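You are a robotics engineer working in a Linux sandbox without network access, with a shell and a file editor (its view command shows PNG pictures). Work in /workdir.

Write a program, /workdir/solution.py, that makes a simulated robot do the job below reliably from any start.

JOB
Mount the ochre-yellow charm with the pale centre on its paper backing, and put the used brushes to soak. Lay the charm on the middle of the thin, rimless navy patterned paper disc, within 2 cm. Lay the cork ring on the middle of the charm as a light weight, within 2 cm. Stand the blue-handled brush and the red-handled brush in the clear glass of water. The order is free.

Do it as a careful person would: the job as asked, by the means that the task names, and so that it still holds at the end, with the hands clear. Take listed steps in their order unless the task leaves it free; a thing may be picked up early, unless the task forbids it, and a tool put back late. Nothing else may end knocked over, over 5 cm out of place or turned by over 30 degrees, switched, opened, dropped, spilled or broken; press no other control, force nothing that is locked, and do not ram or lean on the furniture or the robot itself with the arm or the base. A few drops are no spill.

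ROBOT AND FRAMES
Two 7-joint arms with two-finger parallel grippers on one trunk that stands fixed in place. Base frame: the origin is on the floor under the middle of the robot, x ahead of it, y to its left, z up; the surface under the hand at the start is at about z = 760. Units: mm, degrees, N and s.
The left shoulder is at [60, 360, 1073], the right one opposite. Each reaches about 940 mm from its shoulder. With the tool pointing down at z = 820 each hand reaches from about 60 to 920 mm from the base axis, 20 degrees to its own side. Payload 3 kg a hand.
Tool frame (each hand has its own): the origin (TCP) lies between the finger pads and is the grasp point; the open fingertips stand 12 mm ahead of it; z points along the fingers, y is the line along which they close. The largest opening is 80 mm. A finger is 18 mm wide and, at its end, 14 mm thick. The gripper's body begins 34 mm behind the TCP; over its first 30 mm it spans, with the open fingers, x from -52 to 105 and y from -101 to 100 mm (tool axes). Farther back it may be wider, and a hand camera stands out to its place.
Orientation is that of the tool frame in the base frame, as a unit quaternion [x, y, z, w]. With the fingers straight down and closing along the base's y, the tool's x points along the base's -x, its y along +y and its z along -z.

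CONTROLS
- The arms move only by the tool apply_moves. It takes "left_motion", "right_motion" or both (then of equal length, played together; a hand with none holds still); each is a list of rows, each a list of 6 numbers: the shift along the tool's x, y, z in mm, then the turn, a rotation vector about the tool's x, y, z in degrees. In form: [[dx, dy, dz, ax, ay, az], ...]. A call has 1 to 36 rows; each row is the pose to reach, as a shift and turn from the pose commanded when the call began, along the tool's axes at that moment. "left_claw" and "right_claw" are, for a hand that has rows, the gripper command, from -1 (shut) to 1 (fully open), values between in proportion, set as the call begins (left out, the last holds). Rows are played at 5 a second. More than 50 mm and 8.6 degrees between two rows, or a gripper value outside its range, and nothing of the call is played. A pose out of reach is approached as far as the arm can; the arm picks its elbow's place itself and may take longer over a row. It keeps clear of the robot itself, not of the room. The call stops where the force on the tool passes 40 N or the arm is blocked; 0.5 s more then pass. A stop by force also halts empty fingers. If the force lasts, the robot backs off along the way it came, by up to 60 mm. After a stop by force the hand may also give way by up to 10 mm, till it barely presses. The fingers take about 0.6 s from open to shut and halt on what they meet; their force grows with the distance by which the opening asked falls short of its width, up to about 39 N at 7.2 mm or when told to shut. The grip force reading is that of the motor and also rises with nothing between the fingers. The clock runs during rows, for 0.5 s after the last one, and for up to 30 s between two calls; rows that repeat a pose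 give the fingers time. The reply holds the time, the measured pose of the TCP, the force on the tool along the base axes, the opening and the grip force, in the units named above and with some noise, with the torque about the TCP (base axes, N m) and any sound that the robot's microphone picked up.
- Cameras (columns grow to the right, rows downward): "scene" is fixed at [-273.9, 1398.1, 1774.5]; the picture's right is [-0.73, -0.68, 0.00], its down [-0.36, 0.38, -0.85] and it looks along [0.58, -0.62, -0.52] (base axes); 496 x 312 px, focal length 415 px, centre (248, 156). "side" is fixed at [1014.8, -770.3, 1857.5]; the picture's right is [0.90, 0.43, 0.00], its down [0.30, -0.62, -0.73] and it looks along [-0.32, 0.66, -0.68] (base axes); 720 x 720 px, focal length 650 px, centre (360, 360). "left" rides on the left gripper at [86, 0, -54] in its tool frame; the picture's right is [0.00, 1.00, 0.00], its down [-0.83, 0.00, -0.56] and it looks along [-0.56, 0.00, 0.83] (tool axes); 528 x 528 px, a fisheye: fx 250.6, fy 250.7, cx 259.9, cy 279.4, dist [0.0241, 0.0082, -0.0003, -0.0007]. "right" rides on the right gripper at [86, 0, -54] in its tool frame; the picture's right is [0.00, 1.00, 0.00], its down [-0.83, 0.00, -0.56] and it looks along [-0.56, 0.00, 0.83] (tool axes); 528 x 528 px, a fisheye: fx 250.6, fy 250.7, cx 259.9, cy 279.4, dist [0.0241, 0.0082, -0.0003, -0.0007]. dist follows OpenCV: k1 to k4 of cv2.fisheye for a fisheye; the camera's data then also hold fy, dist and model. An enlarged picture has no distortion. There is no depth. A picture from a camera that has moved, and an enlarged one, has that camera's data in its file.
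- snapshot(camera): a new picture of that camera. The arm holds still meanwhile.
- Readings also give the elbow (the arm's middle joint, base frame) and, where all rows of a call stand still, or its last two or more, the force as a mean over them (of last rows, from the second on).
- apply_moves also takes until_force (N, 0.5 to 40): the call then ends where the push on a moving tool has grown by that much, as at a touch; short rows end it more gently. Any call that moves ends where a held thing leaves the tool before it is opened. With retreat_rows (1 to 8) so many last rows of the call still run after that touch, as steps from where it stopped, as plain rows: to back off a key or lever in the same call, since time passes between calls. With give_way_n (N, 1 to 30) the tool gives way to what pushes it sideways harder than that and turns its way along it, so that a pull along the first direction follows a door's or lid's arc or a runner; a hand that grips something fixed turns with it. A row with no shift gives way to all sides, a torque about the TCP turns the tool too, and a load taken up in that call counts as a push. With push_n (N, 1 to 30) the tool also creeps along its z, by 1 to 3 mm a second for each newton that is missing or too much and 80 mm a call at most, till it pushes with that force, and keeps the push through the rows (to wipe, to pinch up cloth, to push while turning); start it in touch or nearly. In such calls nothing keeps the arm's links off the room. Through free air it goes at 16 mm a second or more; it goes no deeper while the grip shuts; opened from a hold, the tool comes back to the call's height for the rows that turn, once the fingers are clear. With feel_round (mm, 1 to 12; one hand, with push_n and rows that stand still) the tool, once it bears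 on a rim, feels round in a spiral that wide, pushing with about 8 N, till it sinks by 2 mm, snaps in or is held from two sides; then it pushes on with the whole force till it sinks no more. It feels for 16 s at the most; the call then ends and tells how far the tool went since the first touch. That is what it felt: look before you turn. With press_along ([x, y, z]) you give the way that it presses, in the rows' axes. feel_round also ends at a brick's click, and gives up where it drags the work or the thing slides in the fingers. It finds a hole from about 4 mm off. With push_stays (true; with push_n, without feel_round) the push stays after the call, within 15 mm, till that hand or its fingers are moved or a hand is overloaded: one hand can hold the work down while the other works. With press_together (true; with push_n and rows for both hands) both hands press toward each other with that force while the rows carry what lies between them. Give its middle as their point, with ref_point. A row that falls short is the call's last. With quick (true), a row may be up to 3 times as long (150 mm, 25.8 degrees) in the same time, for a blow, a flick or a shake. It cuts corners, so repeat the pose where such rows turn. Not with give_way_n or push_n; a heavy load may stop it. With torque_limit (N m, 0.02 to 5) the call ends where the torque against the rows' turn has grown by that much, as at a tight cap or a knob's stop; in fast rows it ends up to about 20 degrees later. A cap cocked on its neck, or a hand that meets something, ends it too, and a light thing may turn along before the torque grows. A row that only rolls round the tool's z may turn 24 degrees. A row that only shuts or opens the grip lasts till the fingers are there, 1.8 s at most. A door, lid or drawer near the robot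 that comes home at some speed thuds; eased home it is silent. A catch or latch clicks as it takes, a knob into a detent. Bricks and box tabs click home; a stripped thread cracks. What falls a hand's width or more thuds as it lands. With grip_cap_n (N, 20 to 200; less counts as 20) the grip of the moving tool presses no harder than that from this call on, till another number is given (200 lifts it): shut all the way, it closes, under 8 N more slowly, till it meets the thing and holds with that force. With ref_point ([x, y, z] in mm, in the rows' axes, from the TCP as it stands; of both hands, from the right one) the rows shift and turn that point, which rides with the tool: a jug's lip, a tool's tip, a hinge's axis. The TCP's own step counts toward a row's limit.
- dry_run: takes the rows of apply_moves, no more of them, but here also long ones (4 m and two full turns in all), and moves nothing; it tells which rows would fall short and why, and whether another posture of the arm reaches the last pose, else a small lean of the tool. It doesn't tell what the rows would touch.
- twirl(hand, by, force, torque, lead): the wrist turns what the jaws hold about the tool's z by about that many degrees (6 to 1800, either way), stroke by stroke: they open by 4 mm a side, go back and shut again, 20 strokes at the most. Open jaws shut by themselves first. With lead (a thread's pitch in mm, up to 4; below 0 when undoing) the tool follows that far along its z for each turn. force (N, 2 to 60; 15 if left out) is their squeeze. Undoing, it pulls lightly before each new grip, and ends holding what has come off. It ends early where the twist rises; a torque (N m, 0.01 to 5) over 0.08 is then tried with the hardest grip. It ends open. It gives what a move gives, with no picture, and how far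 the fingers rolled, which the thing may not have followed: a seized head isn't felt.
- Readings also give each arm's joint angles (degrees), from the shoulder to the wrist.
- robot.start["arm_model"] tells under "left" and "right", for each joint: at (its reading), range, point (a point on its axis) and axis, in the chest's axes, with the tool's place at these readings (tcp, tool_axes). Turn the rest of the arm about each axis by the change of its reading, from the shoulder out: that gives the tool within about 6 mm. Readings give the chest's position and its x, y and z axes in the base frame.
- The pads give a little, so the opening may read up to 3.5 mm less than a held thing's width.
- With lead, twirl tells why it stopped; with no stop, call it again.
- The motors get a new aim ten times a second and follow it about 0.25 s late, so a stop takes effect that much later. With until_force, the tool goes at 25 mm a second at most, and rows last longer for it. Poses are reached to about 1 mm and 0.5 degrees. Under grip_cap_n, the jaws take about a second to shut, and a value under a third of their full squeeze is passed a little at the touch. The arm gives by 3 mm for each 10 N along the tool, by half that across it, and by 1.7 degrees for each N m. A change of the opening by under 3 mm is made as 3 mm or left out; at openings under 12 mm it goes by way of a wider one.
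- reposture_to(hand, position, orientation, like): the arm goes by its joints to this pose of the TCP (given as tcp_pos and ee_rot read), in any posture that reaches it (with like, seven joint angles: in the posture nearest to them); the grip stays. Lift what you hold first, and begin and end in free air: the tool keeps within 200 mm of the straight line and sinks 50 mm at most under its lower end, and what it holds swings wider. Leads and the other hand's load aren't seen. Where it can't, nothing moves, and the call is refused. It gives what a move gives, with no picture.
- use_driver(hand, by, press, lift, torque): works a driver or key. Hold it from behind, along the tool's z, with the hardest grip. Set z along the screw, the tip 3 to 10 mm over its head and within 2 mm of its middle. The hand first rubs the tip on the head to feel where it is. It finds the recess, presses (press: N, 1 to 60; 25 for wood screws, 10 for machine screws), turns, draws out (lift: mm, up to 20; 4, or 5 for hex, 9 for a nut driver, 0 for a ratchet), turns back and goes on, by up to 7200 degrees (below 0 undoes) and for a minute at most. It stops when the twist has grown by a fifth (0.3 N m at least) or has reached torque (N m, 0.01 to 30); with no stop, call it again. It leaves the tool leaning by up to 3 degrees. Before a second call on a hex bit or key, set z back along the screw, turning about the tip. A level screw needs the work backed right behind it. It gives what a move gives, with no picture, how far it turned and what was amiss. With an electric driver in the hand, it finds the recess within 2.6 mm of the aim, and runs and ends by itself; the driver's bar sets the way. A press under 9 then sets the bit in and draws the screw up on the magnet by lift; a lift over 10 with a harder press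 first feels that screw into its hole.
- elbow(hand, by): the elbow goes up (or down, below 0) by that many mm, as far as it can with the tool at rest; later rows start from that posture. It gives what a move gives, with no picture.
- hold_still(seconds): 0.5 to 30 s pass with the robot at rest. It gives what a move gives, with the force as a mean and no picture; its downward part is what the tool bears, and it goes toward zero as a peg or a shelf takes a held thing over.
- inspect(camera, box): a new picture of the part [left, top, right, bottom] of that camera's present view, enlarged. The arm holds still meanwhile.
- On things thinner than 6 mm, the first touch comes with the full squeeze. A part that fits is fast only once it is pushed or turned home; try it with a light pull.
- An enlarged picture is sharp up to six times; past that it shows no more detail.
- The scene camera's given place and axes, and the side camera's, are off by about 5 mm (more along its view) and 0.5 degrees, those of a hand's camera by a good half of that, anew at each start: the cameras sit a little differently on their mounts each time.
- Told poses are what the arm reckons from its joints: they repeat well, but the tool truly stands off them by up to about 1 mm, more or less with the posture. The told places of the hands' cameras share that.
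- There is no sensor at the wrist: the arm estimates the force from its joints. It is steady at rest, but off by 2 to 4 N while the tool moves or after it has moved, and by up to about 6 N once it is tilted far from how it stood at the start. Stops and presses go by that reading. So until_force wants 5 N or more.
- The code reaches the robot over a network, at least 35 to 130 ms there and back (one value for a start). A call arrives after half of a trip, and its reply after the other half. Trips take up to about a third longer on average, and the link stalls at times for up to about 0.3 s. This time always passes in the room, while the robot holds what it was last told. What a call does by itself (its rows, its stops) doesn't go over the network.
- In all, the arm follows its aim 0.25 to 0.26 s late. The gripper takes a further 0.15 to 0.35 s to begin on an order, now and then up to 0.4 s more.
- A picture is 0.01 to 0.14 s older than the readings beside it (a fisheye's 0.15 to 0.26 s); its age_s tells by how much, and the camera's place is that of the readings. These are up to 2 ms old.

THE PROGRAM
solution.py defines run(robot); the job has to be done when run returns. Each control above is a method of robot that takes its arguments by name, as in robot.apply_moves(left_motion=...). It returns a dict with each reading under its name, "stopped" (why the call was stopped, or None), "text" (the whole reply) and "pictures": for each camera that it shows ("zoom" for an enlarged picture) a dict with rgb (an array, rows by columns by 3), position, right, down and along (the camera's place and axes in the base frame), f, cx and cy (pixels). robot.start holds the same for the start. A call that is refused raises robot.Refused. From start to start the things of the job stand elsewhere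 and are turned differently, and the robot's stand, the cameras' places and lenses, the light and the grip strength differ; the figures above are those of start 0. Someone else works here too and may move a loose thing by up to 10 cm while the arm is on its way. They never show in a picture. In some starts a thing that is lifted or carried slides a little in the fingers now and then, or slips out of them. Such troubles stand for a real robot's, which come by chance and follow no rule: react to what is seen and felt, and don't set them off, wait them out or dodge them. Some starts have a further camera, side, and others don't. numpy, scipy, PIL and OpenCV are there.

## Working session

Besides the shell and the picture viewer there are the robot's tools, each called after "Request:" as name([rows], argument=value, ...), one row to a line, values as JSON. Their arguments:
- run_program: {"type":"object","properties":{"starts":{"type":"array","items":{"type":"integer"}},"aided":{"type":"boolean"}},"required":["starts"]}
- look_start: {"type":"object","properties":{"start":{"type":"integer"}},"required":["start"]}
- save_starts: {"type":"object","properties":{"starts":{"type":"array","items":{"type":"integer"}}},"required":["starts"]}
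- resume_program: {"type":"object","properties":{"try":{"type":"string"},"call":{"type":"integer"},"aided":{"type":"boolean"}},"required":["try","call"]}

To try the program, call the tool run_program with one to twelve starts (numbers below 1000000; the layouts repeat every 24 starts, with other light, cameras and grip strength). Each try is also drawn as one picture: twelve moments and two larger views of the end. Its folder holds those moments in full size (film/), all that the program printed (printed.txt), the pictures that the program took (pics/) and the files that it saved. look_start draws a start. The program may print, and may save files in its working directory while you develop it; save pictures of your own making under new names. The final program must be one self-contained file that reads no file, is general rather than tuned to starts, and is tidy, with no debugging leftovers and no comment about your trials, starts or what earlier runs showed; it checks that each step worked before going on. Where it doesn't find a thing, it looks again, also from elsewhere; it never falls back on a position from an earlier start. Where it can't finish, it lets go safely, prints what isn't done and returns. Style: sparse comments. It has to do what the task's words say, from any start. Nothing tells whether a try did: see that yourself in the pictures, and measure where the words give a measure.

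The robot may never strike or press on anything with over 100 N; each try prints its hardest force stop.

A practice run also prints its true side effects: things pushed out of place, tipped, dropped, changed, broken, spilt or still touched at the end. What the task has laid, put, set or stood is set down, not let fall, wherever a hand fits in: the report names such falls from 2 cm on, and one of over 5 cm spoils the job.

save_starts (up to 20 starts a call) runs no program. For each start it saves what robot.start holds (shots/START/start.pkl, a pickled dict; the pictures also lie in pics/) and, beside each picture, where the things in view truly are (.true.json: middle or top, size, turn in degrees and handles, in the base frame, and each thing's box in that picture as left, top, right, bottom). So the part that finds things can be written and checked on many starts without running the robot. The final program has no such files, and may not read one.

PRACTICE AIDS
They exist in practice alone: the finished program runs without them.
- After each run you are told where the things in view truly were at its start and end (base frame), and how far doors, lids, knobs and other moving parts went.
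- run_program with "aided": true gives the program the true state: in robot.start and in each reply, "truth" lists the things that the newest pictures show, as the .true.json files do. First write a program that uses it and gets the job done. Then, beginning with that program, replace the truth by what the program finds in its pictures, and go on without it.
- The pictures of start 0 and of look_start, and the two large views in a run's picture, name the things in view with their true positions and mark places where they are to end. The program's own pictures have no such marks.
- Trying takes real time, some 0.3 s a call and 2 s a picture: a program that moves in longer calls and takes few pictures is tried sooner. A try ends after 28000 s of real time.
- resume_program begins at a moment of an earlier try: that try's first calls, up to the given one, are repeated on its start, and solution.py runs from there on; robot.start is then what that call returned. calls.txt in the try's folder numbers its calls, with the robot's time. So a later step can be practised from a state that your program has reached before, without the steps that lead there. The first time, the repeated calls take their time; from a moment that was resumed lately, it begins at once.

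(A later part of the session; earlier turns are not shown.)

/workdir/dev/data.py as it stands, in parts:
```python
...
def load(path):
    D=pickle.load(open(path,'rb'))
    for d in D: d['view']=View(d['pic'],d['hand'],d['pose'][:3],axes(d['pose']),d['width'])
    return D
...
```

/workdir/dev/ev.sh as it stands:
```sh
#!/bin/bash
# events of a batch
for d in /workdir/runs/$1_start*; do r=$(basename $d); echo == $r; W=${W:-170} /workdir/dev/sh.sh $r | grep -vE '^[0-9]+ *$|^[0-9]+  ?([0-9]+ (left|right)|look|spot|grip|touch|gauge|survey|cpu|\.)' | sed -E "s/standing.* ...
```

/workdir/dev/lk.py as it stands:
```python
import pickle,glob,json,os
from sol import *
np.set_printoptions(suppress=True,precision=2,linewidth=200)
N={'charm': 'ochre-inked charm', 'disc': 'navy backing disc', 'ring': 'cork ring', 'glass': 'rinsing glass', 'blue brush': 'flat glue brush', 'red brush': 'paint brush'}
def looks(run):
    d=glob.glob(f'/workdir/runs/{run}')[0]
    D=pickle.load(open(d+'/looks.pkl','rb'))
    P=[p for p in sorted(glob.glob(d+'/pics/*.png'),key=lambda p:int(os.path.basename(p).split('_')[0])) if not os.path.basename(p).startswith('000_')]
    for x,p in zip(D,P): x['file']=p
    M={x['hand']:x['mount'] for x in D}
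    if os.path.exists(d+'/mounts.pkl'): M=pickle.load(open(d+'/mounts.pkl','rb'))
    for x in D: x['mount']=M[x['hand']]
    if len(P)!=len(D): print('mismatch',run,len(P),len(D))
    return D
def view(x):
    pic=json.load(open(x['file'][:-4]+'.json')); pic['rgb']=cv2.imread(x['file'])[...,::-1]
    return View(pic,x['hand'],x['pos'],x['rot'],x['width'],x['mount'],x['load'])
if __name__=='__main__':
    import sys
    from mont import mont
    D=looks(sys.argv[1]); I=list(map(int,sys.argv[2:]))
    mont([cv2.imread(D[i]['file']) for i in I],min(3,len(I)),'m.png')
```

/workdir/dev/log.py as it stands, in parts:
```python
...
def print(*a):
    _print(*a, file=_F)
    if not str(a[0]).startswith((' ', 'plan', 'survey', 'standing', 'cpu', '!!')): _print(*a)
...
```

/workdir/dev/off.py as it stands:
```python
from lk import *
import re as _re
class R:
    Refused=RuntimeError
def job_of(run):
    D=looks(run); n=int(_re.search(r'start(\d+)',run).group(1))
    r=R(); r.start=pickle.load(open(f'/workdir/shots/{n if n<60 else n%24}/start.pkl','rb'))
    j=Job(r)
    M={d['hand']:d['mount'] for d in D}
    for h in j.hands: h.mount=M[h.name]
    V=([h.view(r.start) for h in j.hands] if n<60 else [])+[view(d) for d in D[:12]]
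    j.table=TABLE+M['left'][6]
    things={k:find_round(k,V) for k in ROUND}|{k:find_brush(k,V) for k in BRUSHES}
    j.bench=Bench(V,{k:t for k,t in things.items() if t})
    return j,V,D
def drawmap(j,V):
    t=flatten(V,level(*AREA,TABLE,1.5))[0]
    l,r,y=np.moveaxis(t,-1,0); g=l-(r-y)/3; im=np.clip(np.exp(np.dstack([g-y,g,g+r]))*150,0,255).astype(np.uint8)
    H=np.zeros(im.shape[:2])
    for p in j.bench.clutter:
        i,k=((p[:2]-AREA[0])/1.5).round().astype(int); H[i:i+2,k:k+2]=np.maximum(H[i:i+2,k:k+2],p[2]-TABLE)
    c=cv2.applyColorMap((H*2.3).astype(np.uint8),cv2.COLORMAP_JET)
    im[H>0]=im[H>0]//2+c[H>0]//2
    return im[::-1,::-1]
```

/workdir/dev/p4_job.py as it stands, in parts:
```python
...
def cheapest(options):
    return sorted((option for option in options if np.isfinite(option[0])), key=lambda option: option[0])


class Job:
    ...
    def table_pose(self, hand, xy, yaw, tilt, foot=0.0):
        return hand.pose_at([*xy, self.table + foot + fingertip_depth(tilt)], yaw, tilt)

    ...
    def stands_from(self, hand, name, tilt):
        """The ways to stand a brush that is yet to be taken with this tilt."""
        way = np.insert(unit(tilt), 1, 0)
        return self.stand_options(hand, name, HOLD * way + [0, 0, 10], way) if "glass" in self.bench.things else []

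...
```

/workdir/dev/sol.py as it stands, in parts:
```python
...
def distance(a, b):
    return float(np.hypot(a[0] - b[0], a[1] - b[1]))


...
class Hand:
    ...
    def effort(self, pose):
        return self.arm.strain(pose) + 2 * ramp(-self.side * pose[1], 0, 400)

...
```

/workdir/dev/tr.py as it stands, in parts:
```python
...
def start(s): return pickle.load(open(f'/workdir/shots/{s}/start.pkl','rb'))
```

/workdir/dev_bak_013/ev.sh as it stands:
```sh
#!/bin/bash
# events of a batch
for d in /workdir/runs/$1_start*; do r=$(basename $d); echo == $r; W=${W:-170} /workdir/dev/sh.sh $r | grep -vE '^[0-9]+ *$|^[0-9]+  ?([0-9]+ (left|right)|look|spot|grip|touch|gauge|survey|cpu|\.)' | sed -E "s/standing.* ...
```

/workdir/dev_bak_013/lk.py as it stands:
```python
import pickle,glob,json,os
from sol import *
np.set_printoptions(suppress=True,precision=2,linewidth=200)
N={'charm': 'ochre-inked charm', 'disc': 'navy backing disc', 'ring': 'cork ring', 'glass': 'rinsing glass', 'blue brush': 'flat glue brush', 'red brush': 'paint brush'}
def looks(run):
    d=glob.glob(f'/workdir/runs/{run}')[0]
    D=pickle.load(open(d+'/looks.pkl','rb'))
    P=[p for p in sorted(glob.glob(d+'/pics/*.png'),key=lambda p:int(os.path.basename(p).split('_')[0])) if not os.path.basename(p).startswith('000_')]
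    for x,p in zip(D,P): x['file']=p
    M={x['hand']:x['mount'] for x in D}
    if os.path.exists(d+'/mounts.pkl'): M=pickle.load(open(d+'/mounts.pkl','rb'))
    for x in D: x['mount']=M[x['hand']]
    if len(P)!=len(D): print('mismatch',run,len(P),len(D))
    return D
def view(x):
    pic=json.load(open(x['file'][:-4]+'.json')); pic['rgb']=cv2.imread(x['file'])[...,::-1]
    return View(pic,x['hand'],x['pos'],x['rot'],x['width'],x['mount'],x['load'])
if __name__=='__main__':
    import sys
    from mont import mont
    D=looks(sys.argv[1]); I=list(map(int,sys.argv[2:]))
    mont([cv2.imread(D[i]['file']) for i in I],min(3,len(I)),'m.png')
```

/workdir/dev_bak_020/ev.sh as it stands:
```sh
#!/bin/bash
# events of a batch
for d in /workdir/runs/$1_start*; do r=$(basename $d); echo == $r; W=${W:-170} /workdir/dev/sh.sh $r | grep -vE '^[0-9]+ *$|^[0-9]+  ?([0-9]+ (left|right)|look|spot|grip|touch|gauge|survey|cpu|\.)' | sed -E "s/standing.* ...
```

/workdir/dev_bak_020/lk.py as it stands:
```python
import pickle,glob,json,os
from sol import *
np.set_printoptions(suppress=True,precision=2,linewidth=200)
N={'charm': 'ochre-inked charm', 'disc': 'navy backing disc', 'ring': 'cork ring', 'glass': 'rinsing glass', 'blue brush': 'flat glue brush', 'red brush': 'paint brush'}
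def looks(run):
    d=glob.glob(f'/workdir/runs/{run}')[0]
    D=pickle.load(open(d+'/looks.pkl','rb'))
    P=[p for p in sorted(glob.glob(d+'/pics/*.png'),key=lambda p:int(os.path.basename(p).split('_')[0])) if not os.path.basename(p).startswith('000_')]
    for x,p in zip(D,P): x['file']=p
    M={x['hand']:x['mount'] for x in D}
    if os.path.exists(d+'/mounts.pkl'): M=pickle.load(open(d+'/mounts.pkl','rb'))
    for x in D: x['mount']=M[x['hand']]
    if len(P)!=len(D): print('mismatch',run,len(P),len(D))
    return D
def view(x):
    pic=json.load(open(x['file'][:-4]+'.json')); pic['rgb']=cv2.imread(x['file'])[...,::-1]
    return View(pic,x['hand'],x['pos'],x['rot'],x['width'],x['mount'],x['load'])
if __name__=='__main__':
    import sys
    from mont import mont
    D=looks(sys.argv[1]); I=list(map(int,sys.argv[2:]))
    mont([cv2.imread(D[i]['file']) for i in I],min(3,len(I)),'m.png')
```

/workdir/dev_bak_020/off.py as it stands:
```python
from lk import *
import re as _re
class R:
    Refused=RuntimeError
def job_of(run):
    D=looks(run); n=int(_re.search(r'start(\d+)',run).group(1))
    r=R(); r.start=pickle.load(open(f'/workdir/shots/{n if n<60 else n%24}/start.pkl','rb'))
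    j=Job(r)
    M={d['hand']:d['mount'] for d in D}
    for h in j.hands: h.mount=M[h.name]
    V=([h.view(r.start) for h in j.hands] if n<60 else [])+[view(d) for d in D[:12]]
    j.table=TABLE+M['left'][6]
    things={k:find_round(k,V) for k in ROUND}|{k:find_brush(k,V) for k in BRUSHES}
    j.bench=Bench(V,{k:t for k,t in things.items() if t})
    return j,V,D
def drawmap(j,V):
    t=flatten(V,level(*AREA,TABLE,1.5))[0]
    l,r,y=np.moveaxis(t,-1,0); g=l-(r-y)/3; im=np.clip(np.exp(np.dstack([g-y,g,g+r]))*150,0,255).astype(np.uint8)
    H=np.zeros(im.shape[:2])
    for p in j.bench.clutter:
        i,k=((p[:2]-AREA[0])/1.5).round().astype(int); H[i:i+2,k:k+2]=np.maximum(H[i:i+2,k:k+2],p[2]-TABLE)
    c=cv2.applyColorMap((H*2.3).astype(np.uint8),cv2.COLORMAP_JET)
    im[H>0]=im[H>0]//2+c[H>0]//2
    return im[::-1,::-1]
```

Request:
run_program(starts=[54,53,52,60,61,62,63,64], aided=true)

```text
start 54: the program ran to its end; ended at 488 s after 230 calls; force stops 0; side effects: none; picture: runs/021_start54/film.png
truly, at the start (base frame, mm): ochre-inked charm middle [780.0, 51.0, 764.0], turned -100.0 degrees; navy backing disc middle [771.0, -18.0, 761.0], turned 98.0 degrees; cork ring middle [490.0, 273.0, 766.0], turned 55.0 degrees; flat glue brush middle [653.0, -151.0, 764.0], turned -12.0 degrees; water glass top [567.0, -419.0, 766.0], turned 113.0 degrees; charm stand middle [1036.0, 830.0, 849.0], turned -147.0 degrees; paint brush middle [465.0, -6.0, 764.0], turned 69.0 degrees; rinsing glass middle [567.0, -419.0, 803.0], turned 113.0 degrees; punch lever middle [773.0, 435.0, 870.0], turned to -18.0 degrees (shut -18.0, open 8.0); finished flower charm middle [793.0, 171.0, 764.0], turned -62.0 degrees; felt-faced presser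 middle [780.0, -285.0, 792.0], turned -90.0 degrees; punch ram middle [780.0, 435.0, 834.0], slid to -17.6 (shut -18.0, open 8.0); punch drawer middle [732.0, 435.0, 770.0], slid to 0.0 (shut 0.0, open 135.0); lid middle [825.0, -205.0, 830.0], turned -90.0 degrees; heat tool switch middle [730.0, -505.0, 814.0], slid to 0.0 (shut 0.0, open 10.0); craft heat tool middle [730.0, -480.0, 786.0], turned -90.0 degrees
truly, at the end (base frame, mm): ochre-inked charm middle [780.0, -19.0, 764.0], turned -100.0 degrees; navy backing disc middle [771.0, -18.0, 760.0], turned 98.0 degrees; cork ring middle [774.0, -17.0, 775.0], turned -55.0 degrees; flat glue brush middle [548.0, -402.0, 842.0], turned -49.0 degrees; water glass top [567.0, -419.0, 766.0], turned 113.0 degrees; charm stand middle [1036.0, 830.0, 849.0], turned -147.0 degrees; paint brush middle [569.0, -393.0, 843.0], turned -76.0 degrees; rinsing glass middle [567.0, -419.0, 803.0], turned 113.0 degrees; purple patterned card middle [695.0, 545.0, 760.0], turned -87.0 degrees; punch lever middle [773.0, 435.0, 870.0], turned to -18.0 degrees (shut -18.0, open 8.0); craft heat tool middle [730.0, -480.0, 786.0], turned -90.0 degrees
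truly, parts that move: punch lever turns from -18 (shut) to 8 (open) degrees: -18 at the start, -18 to -18 on the way, -18 at the end; punch ram slides from -18 (shut) to 8 (open) mm: -17.6 at the start, -17.6 to -17.6 on the way, -17.6 at the end; punch drawer slides from 0 (shut) to 135 (open) mm: 0 at the start, 0 to 0 on the way, 0 at the end; heat tool switch slides from 0 (shut) to 10 (open) mm: 0 at the start, 0 to 0 on the way, 0 at the end; keys drawer slides from 0 (shut) to 88 (open) mm: 0 at the start, 0 to 0 on the way, 0 at the end; buttons drawer slides from 0 (shut) to 88 (open) mm: 0 at the start, 0 to 0 on the way, 0 at the end
All done.

start 53: the program ran to its end; ended at 397 s after 189 calls; force stops 0; side effects: none; picture: runs/021_start53/film.png
truly, at the start (base frame, mm): ochre-inked charm middle [756.0, 121.0, 764.0], turned 50.0 degrees; navy backing disc middle [683.0, 40.0, 761.0], turned 78.0 degrees; cork ring middle [550.0, 253.0, 766.0], turned -166.0 degrees; flat glue brush middle [680.0, -96.0, 764.0], turned -43.0 degrees; water glass top [499.0, -348.0, 766.0], turned 65.0 degrees; charm stand middle [1065.0, 821.0, 849.0], turned 174.0 degrees; paint brush middle [413.0, -150.0, 764.0], turned 56.0 degrees; rinsing glass middle [499.0, -348.0, 803.0], turned 65.0 degrees; felt-faced presser middle [780.0, -235.0, 792.0], turned -90.0 degrees; lid middle [825.0, -155.0, 830.0], turned -90.0 degrees; finished flower charm middle [793.0, 221.0, 764.0], turned -62.0 degrees; heat tool switch middle [730.0, -455.0, 814.0], slid to 0.0 (shut 0.0, open 10.0); craft heat tool middle [730.0, -431.0, 786.0], turned -90.0 degrees; decoupage glue jar middle [825.0, -155.0, 796.0], turned -90.0 degrees; punch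 lever middle [773.0, 485.0, 870.0], turned to -18.0 degrees (shut -18.0, open 8.0); rose pendant middle [819.0, -320.0, 761.0], turned -82.0 degrees
truly, at the end (base frame, mm): ochre-inked charm middle [676.0, 46.0, 764.0], turned 50.0 degrees; navy backing disc middle [682.0, 41.0, 760.0], turned 77.0 degrees; cork ring middle [683.0, 41.0, 775.0], turned -167.0 degrees; flat glue brush middle [480.0, -332.0, 841.0], turned -48.0 degrees; water glass top [499.0, -348.0, 766.0], turned 64.0 degrees; charm stand middle [1065.0, 821.0, 849.0], turned 174.0 degrees; paint brush middle [504.0, -373.0, 842.0], turned 88.0 degrees; rinsing glass middle [499.0, -348.0, 803.0], turned 64.0 degrees; punch lever middle [773.0, 485.0, 870.0], turned to -18.0 degrees (shut -18.0, open 8.0); purple patterned card middle [695.0, 595.0, 760.0], turned -87.0 degrees; heat tool switch middle [730.0, -455.0, 814.0], slid to 0.0 (shut 0.0, open 10.0)
truly, parts that move: heat tool switch slides from 0 (shut) to 10 (open) mm: 0 at the start, 0 to 0 on the way, 0 at the end; punch lever turns from -18 (shut) to 8 (open) degrees: -18 at the start, -18 to -18 on the way, -18 at the end; punch ram slides from -18 (shut) to 8 (open) mm: -17.6 at the start, -17.6 to -17.6 on the way, -17.6 at the end; punch drawer slides from 0 (shut) to 135 (open) mm: 0 at the start, 0 to 0 on the way, 0 at the end; curing lamp button slides from 0 (shut) to 3 (open) mm: -0 at the start, -0 to -0 on the way, -0 at the end; buttons drawer slides from 0 (shut) to 88 (open) mm: 0 at the start, 0 to 0 on the way, 0 at the end
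All done.

start 52: the program ran to its end; ended at 570 s after 253 calls; force stops 0; side effects: none; picture: runs/021_start52/film.png
truly, at the start (base frame, mm): ochre-inked charm middle [601.0, 79.0, 764.0], turned 142.0 degrees; navy backing disc middle [653.0, 112.0, 761.0], turned -47.0 degrees; cork ring middle [324.0, 345.0, 766.0], turned 164.0 degrees; flat glue brush middle [546.0, -140.0, 764.0], turned 92.0 degrees; water glass top [372.0, -321.0, 766.0], turned 96.0 degrees; charm stand middle [975.0, 873.0, 849.0], turned 107.0 degrees; paint brush middle [403.0, -70.0, 764.0], turned 30.0 degrees; felt-faced presser middle [630.0, -235.0, 792.0], turned -90.0 degrees; lid middle [675.0, -155.0, 830.0], turned -90.0 degrees; decoupage glue jar middle [675.0, -155.0, 796.0], turned -90.0 degrees; heat tool switch middle [580.0, -455.0, 814.0], slid to 0.0 (shut 0.0, open 10.0); rose pendant middle [669.0, -320.0, 761.0], turned -82.0 degrees; rinsing glass middle [372.0, -321.0, 803.0], turned 96.0 degrees; craft heat tool middle [580.0, -431.0, 786.0], turned -90.0 degrees; bluebell pendant middle [682.0, -375.0, 761.0], turned -82.0 degrees; resin brush middle [745.0, -400.0, 764.0], turned 86.0 degrees
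truly, at the end (base frame, mm): ochre-inked charm middle [648.0, 104.0, 764.0], turned 142.0 degrees; navy backing disc middle [653.0, 113.0, 761.0], turned -47.0 degrees; cork ring middle [654.0, 111.0, 775.0], turned -173.0 degrees; flat glue brush middle [361.0, -343.0, 841.0], turned 60.0 degrees; water glass top [372.0, -321.0, 766.0], turned 96.0 degrees; charm stand middle [975.0, 873.0, 849.0], turned 107.0 degrees; paint brush middle [368.0, -347.0, 844.0], turned 58.0 degrees; punch lever middle [623.0, 485.0, 870.0], turned to -18.0 degrees (shut -18.0, open 8.0); heat tool switch middle [580.0, -455.0, 814.0], slid to 0.0 (shut 0.0, open 10.0); punch ram middle [630.0, 485.0, 834.0], slid to -17.6 (shut -18.0, open 8.0); purple patterned card middle [545.0, 595.0, 760.0], turned -87.0 degrees; craft heat tool middle [580.0, -431.0, 786.0], turned -90.0 degrees; punch drawer middle [582.0, 485.0, 770.0], slid to 0.0 (shut 0.0, open 135.0); rinsing glass middle [372.0, -321.0, 803.0], turned 96.0 degrees; plywood round middle [560.0, 690.0, 761.0], turned -50.0 degrees; circle punch middle [610.0, 485.0, 810.0], turned -90.0 degrees
truly, parts that move: heat tool switch slides from 0 (shut) to 10 (open) mm: 0 at the start, 0 to 0 on the way, 0 at the end; punch lever turns from -18 (shut) to 8 (open) degrees: -18 at the start, -18 to -18 on the way, -18 at the end; punch ram slides from -18 (shut) to 8 (open) mm: -17.6 at the start, -17.6 to -17.6 on the way, -17.6 at the end; punch drawer slides from 0 (shut) to 135 (open) mm: 0 at the start, 0 to 0 on the way, 0 at the end; domes drawer slides from 0 (shut) to 88 (open) mm: 0 at the start, 0 to 0 on the way, 0 at the end; rounds drawer slides from 0 (shut) to 88 (open) mm: 0 at the start, 0 to 0 on the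 way, 0 at the end; thread drawer slides from 0 (shut) to 88 (open) mm: 0 at the start, 0 to 0 on the way, 0 at the end; keys drawer slides from 0 (shut) to 88 (open) mm: 0 at the start, 0 to 0 on the way, 0 at the end
lay: the ring slipped out of the fingers
All done.

start 60: the program ran to its end; ended at 379 s after 180 calls; force stops 0; side effects: none; picture: runs/021_start60/film.png
truly, at the start (base frame, mm): ochre-inked charm middle [653.0, -56.0, 764.0], turned -2.0 degrees; navy backing disc middle [720.0, 23.0, 760.0], turned 102.0 degrees; cork ring middle [463.0, 206.0, 766.0], turned -39.0 degrees; flat glue brush middle [556.0, -199.0, 764.0], turned -63.0 degrees; water glass top [324.0, -225.0, 766.0], turned -121.0 degrees; charm stand middle [1003.0, 779.0, 849.0], turned 73.0 degrees; paint brush middle [341.0, 149.0, 764.0], turned 44.0 degrees; felt-faced presser middle [680.0, -285.0, 792.0], turned -90.0 degrees; heat tool switch middle [630.0, -505.0, 814.0], slid to 0.0 (shut 0.0, open 10.0); lid middle [725.0, -205.0, 830.0], turned -90.0 degrees; craft heat tool middle [630.0, -481.0, 786.0], turned -90.0 degrees; rose pendant middle [719.0, -370.0, 761.0], turned -82.0 degrees; finished flower charm middle [693.0, 171.0, 764.0], turned -62.0 degrees; decoupage glue jar middle [725.0, -205.0, 796.0], turned -90.0 degrees; bluebell pendant middle [732.0, -425.0, 761.0], turned -82.0 degrees; punch lever middle [673.0, 435.0, 870.0], turned to -18.0 degrees (shut -18.0, open 8.0)
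truly, at the end (base frame, mm): ochre-inked charm middle [721.0, 32.0, 764.0], turned -2.0 degrees; navy backing disc middle [720.0, 23.0, 760.0], turned 102.0 degrees; cork ring middle [722.0, 27.0, 774.0], turned -29.0 degrees; flat glue brush middle [299.0, -226.0, 841.0], turned -1.0 degrees; water glass top [324.0, -225.0, 766.0], turned -121.0 degrees; charm stand middle [1003.0, 779.0, 849.0], turned 73.0 degrees; paint brush middle [299.0, -234.0, 844.0], turned -4.0 degrees; heat tool switch middle [630.0, -505.0, 814.0], slid to 0.0 (shut 0.0, open 10.0); punch lever middle [673.0, 435.0, 870.0], turned to -18.0 degrees (shut -18.0, open 8.0); purple patterned card middle [595.0, 545.0, 760.0], turned -87.0 degrees; craft heat tool middle [630.0, -481.0, 786.0], turned -90.0 degrees; plywood round middle [610.0, 640.0, 761.0], turned -50.0 degrees; punch ram middle [680.0, 435.0, 834.0], slid to -17.6 (shut -18.0, open 8.0); punch drawer middle [632.0, 435.0, 770.0], slid to 0.0 (shut 0.0, open 135.0); kraft price tag middle [552.0, 760.0, 760.0], turned -90.0 degrees; plywood round middle [670.0, 645.0, 761.0], turned -90.0 degrees
truly, parts that move: heat tool switch slides from 0 (shut) to 10 (open) mm: 0 at the start, 0 to 0 on the way, 0 at the end; punch lever turns from -18 (shut) to 8 (open) degrees: -18 at the start, -18 to -18 on the way, -18 at the end; punch ram slides from -18 (shut) to 8 (open) mm: -17.6 at the start, -17.6 to -17.6 on the way, -17.6 at the end; punch drawer slides from 0 (shut) to 135 (open) mm: 0 at the start, 0 to 0 on the way, 0 at the end; domes drawer slides from 0 (shut) to 88 (open) mm: 0 at the start, 0 to 0 on the way, 0 at the end; keys drawer slides from 0 (shut) to 88 (open) mm: 0 at the start, 0 to 0 on the way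, 0 at the end; rounds drawer slides from 0 (shut) to 88 (open) mm: 0 at the start, 0 to 0 on the way, 0 at the end; buttons drawer slides from 0 (shut) to 88 (open) mm: 0 at the start, 0 to 0 on the way, 0 at the end
All done.

start 61: the program ran to its end; ended at 375 s after 178 calls; force stops 0; side effects: none; picture: runs/021_start61/film.png
truly, at the start (base frame, mm): ochre-inked charm middle [760.0, 95.0, 764.0], turned -134.0 degrees; navy backing disc middle [634.0, 221.0, 760.0], turned -108.0 degrees; cork ring middle [465.0, 253.0, 766.0], turned 100.0 degrees; flat glue brush middle [583.0, 50.0, 764.0], turned 109.0 degrees; water glass top [521.0, -298.0, 766.0], turned 161.0 degrees; charm stand middle [1010.0, 948.0, 849.0], turned -87.0 degrees; paint brush middle [356.0, 119.0, 764.0], turned -105.0 degrees; rinsing glass middle [521.0, -298.0, 803.0], turned 161.0 degrees; heat tool switch middle [680.0, -355.0, 814.0], slid to 0.0 (shut 0.0, open 10.0); finished flower charm middle [743.0, 321.0, 764.0], turned -62.0 degrees; craft heat tool middle [680.0, -330.0, 786.0], turned -90.0 degrees; felt-faced presser middle [730.0, -135.0, 792.0], turned -90.0 degrees; twine knot middle [783.0, 368.0, 763.0], turned -90.0 degrees; ink-stained scrap paper middle [703.0, 165.0, 760.0], its own corners [[630.0, 248.0, 760.0], [629.0, 82.0, 763.0], [775.0, 82.0, 760.0], [776.0, 248.0, 763.0]], 100% lying open; rose pendant middle [769.0, -219.0, 761.0], turned -82.0 degrees; lid middle [775.0, -55.0, 830.0], turned -90.0 degrees
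truly, at the end (base frame, mm): ochre-inked charm middle [639.0, 214.0, 764.0], turned -134.0 degrees; navy backing disc middle [633.0, 221.0, 760.0], turned -108.0 degrees; cork ring middle [634.0, 221.0, 775.0], turned 95.0 degrees; flat glue brush middle [503.0, -281.0, 841.0], turned -45.0 degrees; water glass top [521.0, -298.0, 766.0], turned 161.0 degrees; charm stand middle [1010.0, 948.0, 849.0], turned -87.0 degrees; paint brush middle [508.0, -275.0, 843.0], turned -40.0 degrees; punch lever middle [723.0, 585.0, 870.0], turned to -18.0 degrees (shut -18.0, open 8.0); rinsing glass middle [521.0, -298.0, 803.0], turned 161.0 degrees; punch ram middle [730.0, 585.0, 834.0], slid to -17.6 (shut -18.0, open 8.0); punch drawer middle [682.0, 585.0, 770.0], slid to 0.0 (shut 0.0, open 135.0); purple patterned card middle [645.0, 695.0, 760.0], turned -87.0 degrees; heat tool switch middle [680.0, -355.0, 814.0], slid to 0.0 (shut 0.0, open 10.0); circle punch middle [710.0, 585.0, 810.0], turned -90.0 degrees
truly, parts that move: heat tool switch slides from 0 (shut) to 10 (open) mm: 0 at the start, 0 to 0 on the way, 0 at the end; punch lever turns from -18 (shut) to 8 (open) degrees: -18 at the start, -18 to -18 on the way, -18 at the end; punch ram slides from -18 (shut) to 8 (open) mm: -17.6 at the start, -17.6 to -17.6 on the way, -17.6 at the end; punch drawer slides from 0 (shut) to 135 (open) mm: 0 at the start, 0 to 0 on the way, 0 at the end; buttons drawer slides from 0 (shut) to 88 (open) mm: 0 at the start, 0 to 0 on the way, 0 at the end; spare drawer slides from 0 (shut) to 88 (open) mm: 0 at the start, 0 to 0 on the way, 0 at the end; curing lamp button slides from 0 (shut) to 3 (open) mm: -0 at the start, -0 to -0 on the way, -0 at the end
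All done.

start 62: the program ran to its end; ended at 479 s after 216 calls; force stops 0; side effects: none; picture: runs/021_start62/film.png
truly, at the start (base frame, mm): ochre-inked charm middle [647.0, 60.0, 764.0], turned 172.0 degrees; navy backing disc middle [767.0, 55.0, 761.0], turned -49.0 degrees; cork ring middle [402.0, 229.0, 766.0], turned 132.0 degrees; flat glue brush middle [737.0, -53.0, 764.0], turned 172.0 degrees; water glass top [447.0, -189.0, 766.0], turned -136.0 degrees; charm stand middle [1080.0, 882.0, 849.0], turned -76.0 degrees; paint brush middle [475.0, 138.0, 764.0], turned 168.0 degrees; lid middle [775.0, -155.0, 830.0], turned -90.0 degrees; felt-faced presser middle [730.0, -235.0, 792.0], turned -90.0 degrees; decoupage glue jar middle [775.0, -155.0, 796.0], turned -90.0 degrees; rinsing glass middle [447.0, -189.0, 803.0], turned -136.0 degrees; rose pendant middle [769.0, -320.0, 761.0], turned -82.0 degrees; heat tool switch middle [680.0, -455.0, 814.0], slid to 0.0 (shut 0.0, open 10.0); punch lever middle [723.0, 485.0, 870.0], turned to -18.0 degrees (shut -18.0, open 8.0); craft heat tool middle [680.0, -431.0, 786.0], turned -90.0 degrees; bluebell pendant middle [782.0, -375.0, 761.0], turned -82.0 degrees
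truly, at the end (base frame, mm): ochre-inked charm middle [765.0, 46.0, 764.0], turned 172.0 degrees; navy backing disc middle [765.0, 55.0, 761.0], turned -49.0 degrees; cork ring middle [766.0, 54.0, 775.0], turned 142.0 degrees; flat glue brush middle [422.0, -187.0, 841.0], turned 1.0 degrees; water glass top [447.0, -189.0, 766.0], turned -136.0 degrees; charm stand middle [1080.0, 882.0, 849.0], turned -76.0 degrees; paint brush middle [422.0, -197.0, 843.0], turned -1.0 degrees; punch lever middle [723.0, 485.0, 870.0], turned to -18.0 degrees (shut -18.0, open 8.0); heat tool switch middle [680.0, -455.0, 814.0], slid to 0.0 (shut 0.0, open 10.0); purple patterned card middle [645.0, 595.0, 760.0], turned -87.0 degrees; punch ram middle [730.0, 485.0, 834.0], slid to -17.6 (shut -18.0, open 8.0); craft heat tool middle [680.0, -431.0, 786.0], turned -90.0 degrees; punch drawer middle [682.0, 485.0, 770.0], slid to 0.0 (shut 0.0, open 135.0); plywood round middle [660.0, 690.0, 761.0], turned -50.0 degrees
truly, parts that move: heat tool switch slides from 0 (shut) to 10 (open) mm: 0 at the start, 0 to 0 on the way, 0 at the end; punch lever turns from -18 (shut) to 8 (open) degrees: -18 at the start, -18 to -18 on the way, -18 at the end; punch ram slides from -18 (shut) to 8 (open) mm: -17.6 at the start, -17.6 to -17.6 on the way, -17.6 at the end; punch drawer slides from 0 (shut) to 135 (open) mm: 0 at the start, 0 to 0 on the way, 0 at the end; domes drawer slides from 0 (shut) to 88 (open) mm: 0 at the start, 0 to 0 on the way, 0 at the end; keys drawer slides from 0 (shut) to 88 (open) mm: 0 at the start, 0 to 0 on the way, 0 at the end; buttons drawer slides from 0 (shut) to 88 (open) mm: 0 at the start, 0 to 0 on the way, 0 at the end; curing lamp button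 slides from 0 (shut) to 3 (open) mm: -0 at the start, -0 to -0 on the way, -0 at the end
All done.

start 63: the program ran to its end; ended at 443 s after 210 calls; force stops 0; side effects: none; picture: runs/021_start63/film.png
truly, at the start (base frame, mm): ochre-inked charm middle [796.0, -11.0, 764.0], turned -109.0 degrees; navy backing disc middle [708.0, -67.0, 761.0], turned 87.0 degrees; cork ring middle [496.0, 163.0, 766.0], turned -98.0 degrees; flat glue brush middle [761.0, -120.0, 764.0], turned 176.0 degrees; water glass top [590.0, -148.0, 766.0], turned -67.0 degrees; charm stand middle [1070.0, 842.0, 849.0], turned -173.0 degrees; paint brush middle [606.0, 108.0, 764.0], turned -96.0 degrees; rinsing glass middle [590.0, -148.0, 803.0], turned -67.0 degrees; finished flower charm middle [793.0, 171.0, 764.0], turned -62.0 degrees; ink-stained scrap paper middle [753.0, 15.0, 760.0], its own corners [[680.0, 98.0, 760.0], [679.0, -68.0, 762.0], [825.0, -69.0, 760.0], [826.0, 97.0, 763.0]], 100% lying open; felt-faced presser middle [780.0, -285.0, 792.0], turned -90.0 degrees; lid middle [825.0, -205.0, 830.0], turned -90.0 degrees; punch lever middle [773.0, 435.0, 870.0], turned to -18.0 degrees (shut -18.0, open 8.0); twine knot middle [833.0, 218.0, 763.0], turned -90.0 degrees; heat tool switch middle [730.0, -505.0, 814.0], slid to 0.0 (shut 0.0, open 10.0); decoupage glue jar middle [825.0, -205.0, 796.0], turned -90.0 degrees
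truly, at the end (base frame, mm): ochre-inked charm middle [707.0, -74.0, 765.0], turned 171.0 degrees; navy backing disc middle [708.0, -66.0, 761.0], turned 86.0 degrees; cork ring middle [708.0, -64.0, 775.0], turned -99.0 degrees; flat glue brush middle [591.0, -123.0, 841.0], turned -89.0 degrees; water glass top [590.0, -148.0, 766.0], turned -67.0 degrees; charm stand middle [1070.0, 842.0, 849.0], turned -173.0 degrees; paint brush middle [586.0, -174.0, 843.0], turned 59.0 degrees; heat tool switch middle [730.0, -505.0, 814.0], slid to 0.0 (shut 0.0, open 10.0); purple patterned card middle [695.0, 545.0, 760.0], turned -87.0 degrees; punch lever middle [773.0, 435.0, 870.0], turned to -18.0 degrees (shut -18.0, open 8.0); craft heat tool middle [730.0, -481.0, 786.0], turned -90.0 degrees
truly, parts that move: punch lever turns from -18 (shut) to 8 (open) degrees: -18 at the start, -18 to -18 on the way, -18 at the end; heat tool switch slides from 0 (shut) to 10 (open) mm: 0 at the start, 0 to 0 on the way, 0 at the end; punch ram slides from -18 (shut) to 8 (open) mm: -17.6 at the start, -17.6 to -17.6 on the way, -17.6 at the end; punch drawer slides from 0 (shut) to 135 (open) mm: 0 at the start, 0 to 0 on the way, 0 at the end; keys drawer slides from 0 (shut) to 88 (open) mm: 0 at the start, 0 to 0 on the way, 0 at the end; buttons drawer slides from 0 (shut) to 88 (open) mm: 0 at the start, 0 to 0 on the way, 0 at the end
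soak: the blue brush slipped out of the fingers
All done.

start 64: the program ran to its end; ended at 389 s after 183 calls; force stops 0; side effects: none; picture: runs/021_start64/film.png
truly, at the start (base frame, mm): ochre-inked charm middle [774.0, 106.0, 764.0], turned 138.0 degrees; navy backing disc middle [648.0, 36.0, 761.0], turned -83.0 degrees; cork ring middle [385.0, 146.0, 766.0], turned -18.0 degrees; flat glue brush middle [622.0, -106.0, 764.0], turned -67.0 degrees; water glass top [425.0, -371.0, 766.0], turned -53.0 degrees; charm stand middle [978.0, 858.0, 849.0], turned -175.0 degrees; paint brush middle [454.0, -81.0, 764.0], turned -13.0 degrees; ink-stained scrap paper middle [703.0, 65.0, 760.0], its own corners [[630.0, 148.0, 760.0], [629.0, -18.0, 763.0], [775.0, -18.0, 760.0], [776.0, 147.0, 763.0]], 100% lying open; finished flower charm middle [743.0, 221.0, 764.0], turned -62.0 degrees; rinsing glass middle [425.0, -371.0, 803.0], turned -53.0 degrees; felt-faced presser middle [730.0, -235.0, 792.0], turned -90.0 degrees; lid middle [775.0, -155.0, 830.0], turned -90.0 degrees; punch lever middle [723.0, 485.0, 870.0], turned to -18.0 degrees (shut -18.0, open 8.0); red backing disc middle [888.0, 90.0, 764.0], turned -70.0 degrees; heat tool switch middle [680.0, -455.0, 814.0], slid to 0.0 (shut 0.0, open 10.0); sepia-inked charm middle [909.0, 152.0, 768.0], turned -99.0 degrees
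truly, at the end (base frame, mm): ochre-inked charm middle [642.0, 29.0, 764.0], turned 138.0 degrees; navy backing disc middle [647.0, 36.0, 760.0], turned -83.0 degrees; cork ring middle [647.0, 37.0, 775.0], turned -18.0 degrees; flat glue brush middle [403.0, -359.0, 841.0], turned -32.0 degrees; water glass top [425.0, -371.0, 766.0], turned -53.0 degrees; charm stand middle [978.0, 858.0, 849.0], turned -175.0 degrees; paint brush middle [407.0, -352.0, 842.0], turned -29.0 degrees; rinsing glass middle [425.0, -371.0, 803.0], turned -53.0 degrees; punch lever middle [723.0, 485.0, 870.0], turned to -18.0 degrees (shut -18.0, open 8.0); heat tool switch middle [680.0, -455.0, 814.0], slid to 0.0 (shut 0.0, open 10.0); purple patterned card middle [645.0, 595.0, 760.0], turned -87.0 degrees; punch ram middle [730.0, 485.0, 834.0], slid to -17.6 (shut -18.0, open 8.0); craft heat tool middle [680.0, -431.0, 786.0], turned -90.0 degrees; punch drawer middle [682.0, 485.0, 770.0], slid to 0.0 (shut 0.0, open 135.0); plywood round middle [660.0, 690.0, 761.0], turned -50.0 degrees
truly, parts that move: punch lever turns from -18 (shut) to 8 (open) degrees: -18 at the start, -18 to -18 on the way, -18 at the end; heat tool switch slides from 0 (shut) to 10 (open) mm: 0 at the start, 0 to 0 on the way, 0 at the end; punch ram slides from -18 (shut) to 8 (open) mm: -17.6 at the start, -17.6 to -17.6 on the way, -17.6 at the end; punch drawer slides from 0 (shut) to 135 (open) mm: 0 at the start, 0 to 0 on the way, 0 at the end; keys drawer slides from 0 (shut) to 88 (open) mm: 0 at the start, 0 to 0 on the way, 0 at the end; buttons drawer slides from 0 (shut) to 88 (open) mm: 0 at the start, 0 to 0 on the way, 0 at the end; curing lamp button slides from 0 (shut) to 3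 (open) mm: -0 at the start, -0 to -0 on the way, -0 at the end
All done.
```

```bash
cd /workdir/dev; ./ev.sh 021 | grep -v -e plan -e standing | cut -c1-220
cat > t24.py <<'E'
from off import *
import glob
P={k:[] for k in N}
for n in range(60):
    T={}
    for f in glob.glob(f'/workdir/shots/{n}/pics/*.true.json'):
        d=json.load(open(f)); d=d if isinstance(d,list) else d.get('things',d)
        for t in d: T[t['name']]=t
    for k in N:
        if N[k] in T: P[k].append(T[N[k]]['centre'][:2])
for k in N: print(k,len(P[k]),np.min(P[k],0),np.max(P[k],0))
j,V,D=job_of('020_start54'); b=j.bench
b.clutter=np.array([[2000.,0,0]]); g=b.things['glass']
for x in (230,270,310,350,400,500,700,800):
    row=[]
    for y in range(-520,200,80):
        b.things={'glass':g._replace(xy=np.array([x,y],float))}; b.standing={}
        o=cheapest((c,h,p) for h in j.hands for t in (20,38) for c,p in j.stands_from(h,'red brush',t)[:1])
        row.append(f'{o[0][1].name[0]}{o[0][0]:4.1f}' if o else '  ---')
    print(x,*row,flush=True)
E
OMP_NUM_THREADS=1 timeout 560 python3 t24.py
```

```text
== 021_start52
84 !! 100 ['heard: thud', 'stopped in row 9 (left hand): the held thing left the tool
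86 lay: the ring slipped out of the fingers
216  reposture_to [-36.7, -14.6, 7.2, 130.7, -1.6, 83.6, -9.5]
232 All done.
== 021_start53
175 All done.
== 021_start54
216 All done.
== 021_start60
170 All done.
== 021_start61
166 All done.
== 021_start62
199 All done.
== 021_start63
106 !! 116 ['stopped in row 4 (right hand): the held thing left the tool
108 soak: the blue brush slipped out of the fingers
197 All done.
== 021_start64
168 All done.
charm 60 [582. -56.] [877. 215.]
disc 60 [580. -67.] [868. 236.]
ring 60 [323. 146.] [640. 515.]
glass 57 [ 324. -421.] [716.  64.]
blue brush 60 [ 523. -326.] [793. 109.]
red brush 60 [ 308. -206.] [610. 247.]
230 r 4.8 l 2.2 l 1.9 l 1.4 l 1.0 l 0.6 l 0.4 r 0.4 r 0.6
270 r 3.8 l 2.2 l 1.9 l 1.4 l 1.0 l 0.6 l 0.3 r 0.3 r 0.6
310 r 2.9 l 2.6 l 2.0 l 1.4 l 1.0 l 0.6 l 0.3 r 0.3 r 0.6
350 r 2.1 r 2.8 l 2.0 l 1.5 l 1.0 l 0.6 l 0.3 r 0.3 r 0.6
400 r 1.1 r 1.7 r 1.9 l 1.5 l 1.0 r 0.5 r 0.1 l 0.1 l 0.5
500 r 0.1 r 0.2 r 0.2 r 0.2 r 0.1 r 0.1 r 0.1 l 0.1 l 0.1
700 r 0.0 r 0.0 r 0.0 r 0.0 r 0.0 r 0.0 r 0.1 l 0.1 l 0.0
800 r 0.1 r 0.1 r 0.1 r 0.1 r 0.1 r 0.1 r 0.1 l 0.1 l 0.1
```

```bash
cd /workdir/dev; cat > t25.py <<'E'
from off import *
r=R(); r.start=pickle.load(open('/workdir/shots/54/start.pkl','rb')); j=Job(r)
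ys=range(-180,640,80); print('   ',*[f'{y:9d}' for y in ys])
for x in (230,300,500,700,800,850,880,910,940,970):
    row=[]
    for y in ys:
        c=[min(h.effort(j.table_pose(h,(x,y),yaw,t)) for t in (0,15,25,33,40,-15) for yaw in range(0,360,30)) for h in j.hands]
        row.append('/'.join(f'{v:4.1f}' if v<99 else '  --' for v in c))
    print(x,*row,flush=True)
E
OMP_NUM_THREADS=1 timeout 560 python3 t25.py
cat > t26.py <<'E'
# which things were moved by someone else, and by how much
from lk import *
import os
for d in sorted(glob.glob('/workdir/runs/0[12][0-9]_*')):
    if not os.path.exists(d+'/looks.pkl'): continue
    D=pickle.load(open(d+'/looks.pkl','rb')); last={}; touched=set()
    for i,x in enumerate(D):
        if x['held']: touched.add(x['held'])
        for k in N:
            t=x['truth'].get(N[k])
            if t and k in last and k not in touched and distance(t['centre'],last[k])>15: print(os.path.basename(d),i,k,last[k],t['centre'])
            if t: last[k]=t['centre']
E
python3 t26.py
```

```text
         -180      -100       -20        60       140       220       300       380       460       540       620
230  0.9/ 2.0  0.5/ 1.0  0.2/ 0.1  0.5/ 0.3  1.4/ 0.7  2.5/ 1.1  3.5/ 1.6  3.7/ 2.0  3.1/ 2.4  2.0/  --  1.0/  --
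300  0.9/ 1.1  0.5/ 0.4  0.1/ 0.1  0.1/ 0.3  0.8/ 0.7  1.4/ 1.1  2.0/ 1.6  2.1/ 2.0  1.7/ 3.1  1.1/  --  0.4/  --
500  1.0/ 0.0  0.5/ 0.0  0.1/ 0.0  0.0/ 0.3  0.0/ 0.7  0.0/ 1.2  0.0/ 1.7  0.0/ 3.1  0.0/  --  0.0/  --  0.0/  --
700  1.2/ 0.0  0.7/ 0.1  0.2/ 0.1  0.1/ 0.4  0.0/ 0.9  0.0/ 2.4  0.0/  --  0.0/  --  0.0/  --  0.0/  --  0.1/  --
800   --/ 0.1  2.3/ 0.1  0.5/ 0.2  0.2/ 1.0  0.1/  --  0.1/  --  0.1/  --  0.1/  --  0.1/  --  0.1/  --  0.2/  --
850   --/ 0.2   --/ 0.3  2.3/ 1.2  0.6/  --  0.2/  --  0.2/  --  0.2/  --  0.2/  --  0.2/  --  0.2/  --  0.3/  --
880   --/ 0.3   --/ 1.2   --/ 4.2  1.9/  --  0.8/  --  0.3/  --  0.3/  --  0.3/  --  0.3/  --  0.5/  --  1.2/  --
910   --/ 1.6   --/ 3.8   --/  --   --/  --  2.3/  --  1.2/  --  0.7/  --  0.7/  --  0.9/  --  1.6/  --  3.5/  --
940   --/  --   --/  --   --/  --   --/  --   --/  --  4.2/  --  2.6/  --  2.6/  --  3.5/  --   --/  --   --/  --
970   --/  --   --/  --   --/  --   --/  --   --/  --   --/  --   --/  --   --/  --   --/  --   --/  --   --/  --
010_start14 22 blue brush [737.0, -53.0, 764.0] [515.0, -26.0, 764.0]
010_start15 22 blue brush [761.0, -120.0, 764.0] [540.0, -320.0, 764.0]
010_start9 30 red brush [570.0, -121.0, 764.0] [584.0, 5.0, 764.0]
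011_start2 22 blue brush [660.0, -163.0, 764.0] [517.0, -330.0, 764.0]
011_start4 25 blue brush [546.0, -140.0, 764.0] [361.0, 81.0, 764.0]
011_start8 17 ring [640.0, 154.0, 766.0] [645.0, 66.0, 766.0]
012_start10 36 red brush [484.0, -71.0, 764.0] [540.0, 1.0, 764.0]
012_start12 111 red brush [341.0, 149.0, 764.0] [391.0, 69.0, 764.0]
012_start16 18 ring [385.0, 146.0, 766.0] [431.0, 130.0, 766.0]
012_start19 17 ring [366.0, 323.0, 766.0] [366.0, 236.0, 766.0]
012_start19 27 blue brush [548.0, -324.0, 764.0] [457.0, 122.0, 764.0]
012_start20 17 ring [552.0, 515.0, 766.0] [493.0, 487.0, 766.0]
012_start20 20 ring [493.0, 487.0, 766.0] [546.0, 436.0, 766.0]
012_start21 17 ring [606.0, 395.0, 766.0] [572.0, 438.0, 766.0]
012_start3 22 blue brush [672.0, -293.0, 764.0] [506.0, -379.0, 764.0]
013_start16 29 red brush [454.0, -81.0, 764.0] [404.0, -126.0, 764.0]
013_start18 17 ring [452.0, 164.0, 766.0] [518.0, 172.0, 766.0]
013_start28 17 ring [324.0, 345.0, 766.0] [280.0, 424.0, 766.0]
013_start28 24 blue brush [546.0, -140.0, 764.0] [478.0, 110.0, 764.0]
013_start34 21 blue brush [653.0, -80.0, 764.0] [609.0, -131.0, 764.0]
015_start26 22 ring [530.0, 472.0, 766.0] [601.0, 359.0, 766.0]
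015_start26 24 ring [601.0, 359.0, 766.0] [531.0, 412.0, 766.0]
015_start26 57 blue brush [660.0, -163.0, 764.0] [500.0, -371.0, 764.0]
015_start27 52 blue brush [672.0, -293.0, 764.0] [580.0, -391.0, 764.0]
015_start30 21 ring [490.0, 273.0, 766.0] [474.0, 183.0, 766.0]
015_start31 14 charm [865.0, 193.0, 764.0] [864.0, 81.0, 764.0]
015_start31 38 ring [467.0, 432.0, 766.0] [487.0, 377.0, 766.0]
015_start33 76 red brush [570.0, -121.0, 764.0] [545.0, 2.0, 764.0]
016_start38 17 ring [402.0, 229.0, 766.0] [487.0, 228.0, 766.0]
016_start38 24 blue brush [737.0, -53.0, 764.0] [516.0, -26.0, 764.0]
016_start39 22 blue brush [761.0, -120.0, 764.0] [419.0, 20.0, 764.0]
016_start40 17 ring [385.0, 146.0, 766.0] [395.0, 203.0, 766.0]
016_start41 17 ring [511.0, 282.0, 766.0] [568.0, 224.0, 766.0]
016_start42 17 ring [452.0, 164.0, 766.0] [412.0, 214.0, 766.0]
016_start43 22 blue brush [550.0, -326.0, 764.0] [457.0, -406.0, 764.0]
016_start43 24 blue brush [457.0, -406.0, 764.0] [379.0, -417.0, 764.0]
017_start42 17 ring [452.0, 164.0, 766.0] [374.0, 138.0, 766.0]
017_start46 18 ring [619.0, 345.0, 766.0] [687.0, 211.0, 766.0]
017_start46 20 ring [687.0, 211.0, 766.0] [609.0, 212.0, 766.0]
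017_start46 28 blue brush [793.0, -117.0, 764.0] [701.0, -99.0, 764.0]
017_start49 18 ring [520.0, 329.0, 766.0] [539.0, 305.0, 766.0]
017_start50 17 ring [530.0, 472.0, 766.0] [499.0, 557.0, 766.0]
017_start50 24 blue brush [660.0, -163.0, 764.0] [485.0, -334.0, 764.0]
017_start51 22 blue brush [672.0, -293.0, 764.0] [580.0, -392.0, 764.0]
020_start52 22 blue brush [546.0, -140.0, 764.0] [353.0, 65.0, 764.0]
020_start54 29 red brush [465.0, -6.0, 764.0] [496.0, -45.0, 764.0]
020_start57 29 red brush [570.0, -121.0, 764.0] [582.0, 4.0, 764.0]
021_start52 17 ring [324.0, 345.0, 766.0] [310.0, 419.0, 766.0]
021_start52 27 blue brush [546.0, -140.0, 764.0] [452.0, 200.0, 764.0]
021_start54 33 red brush [465.0, -6.0, 764.0] [582.0, -5.0, 764.0]
021_start62 22 blue brush [737.0, -53.0, 764.0] [515.0, -25.0, 764.0]
021_start63 22 blue brush [761.0, -120.0, 764.0] [541.0, -404.0, 764.0]
```

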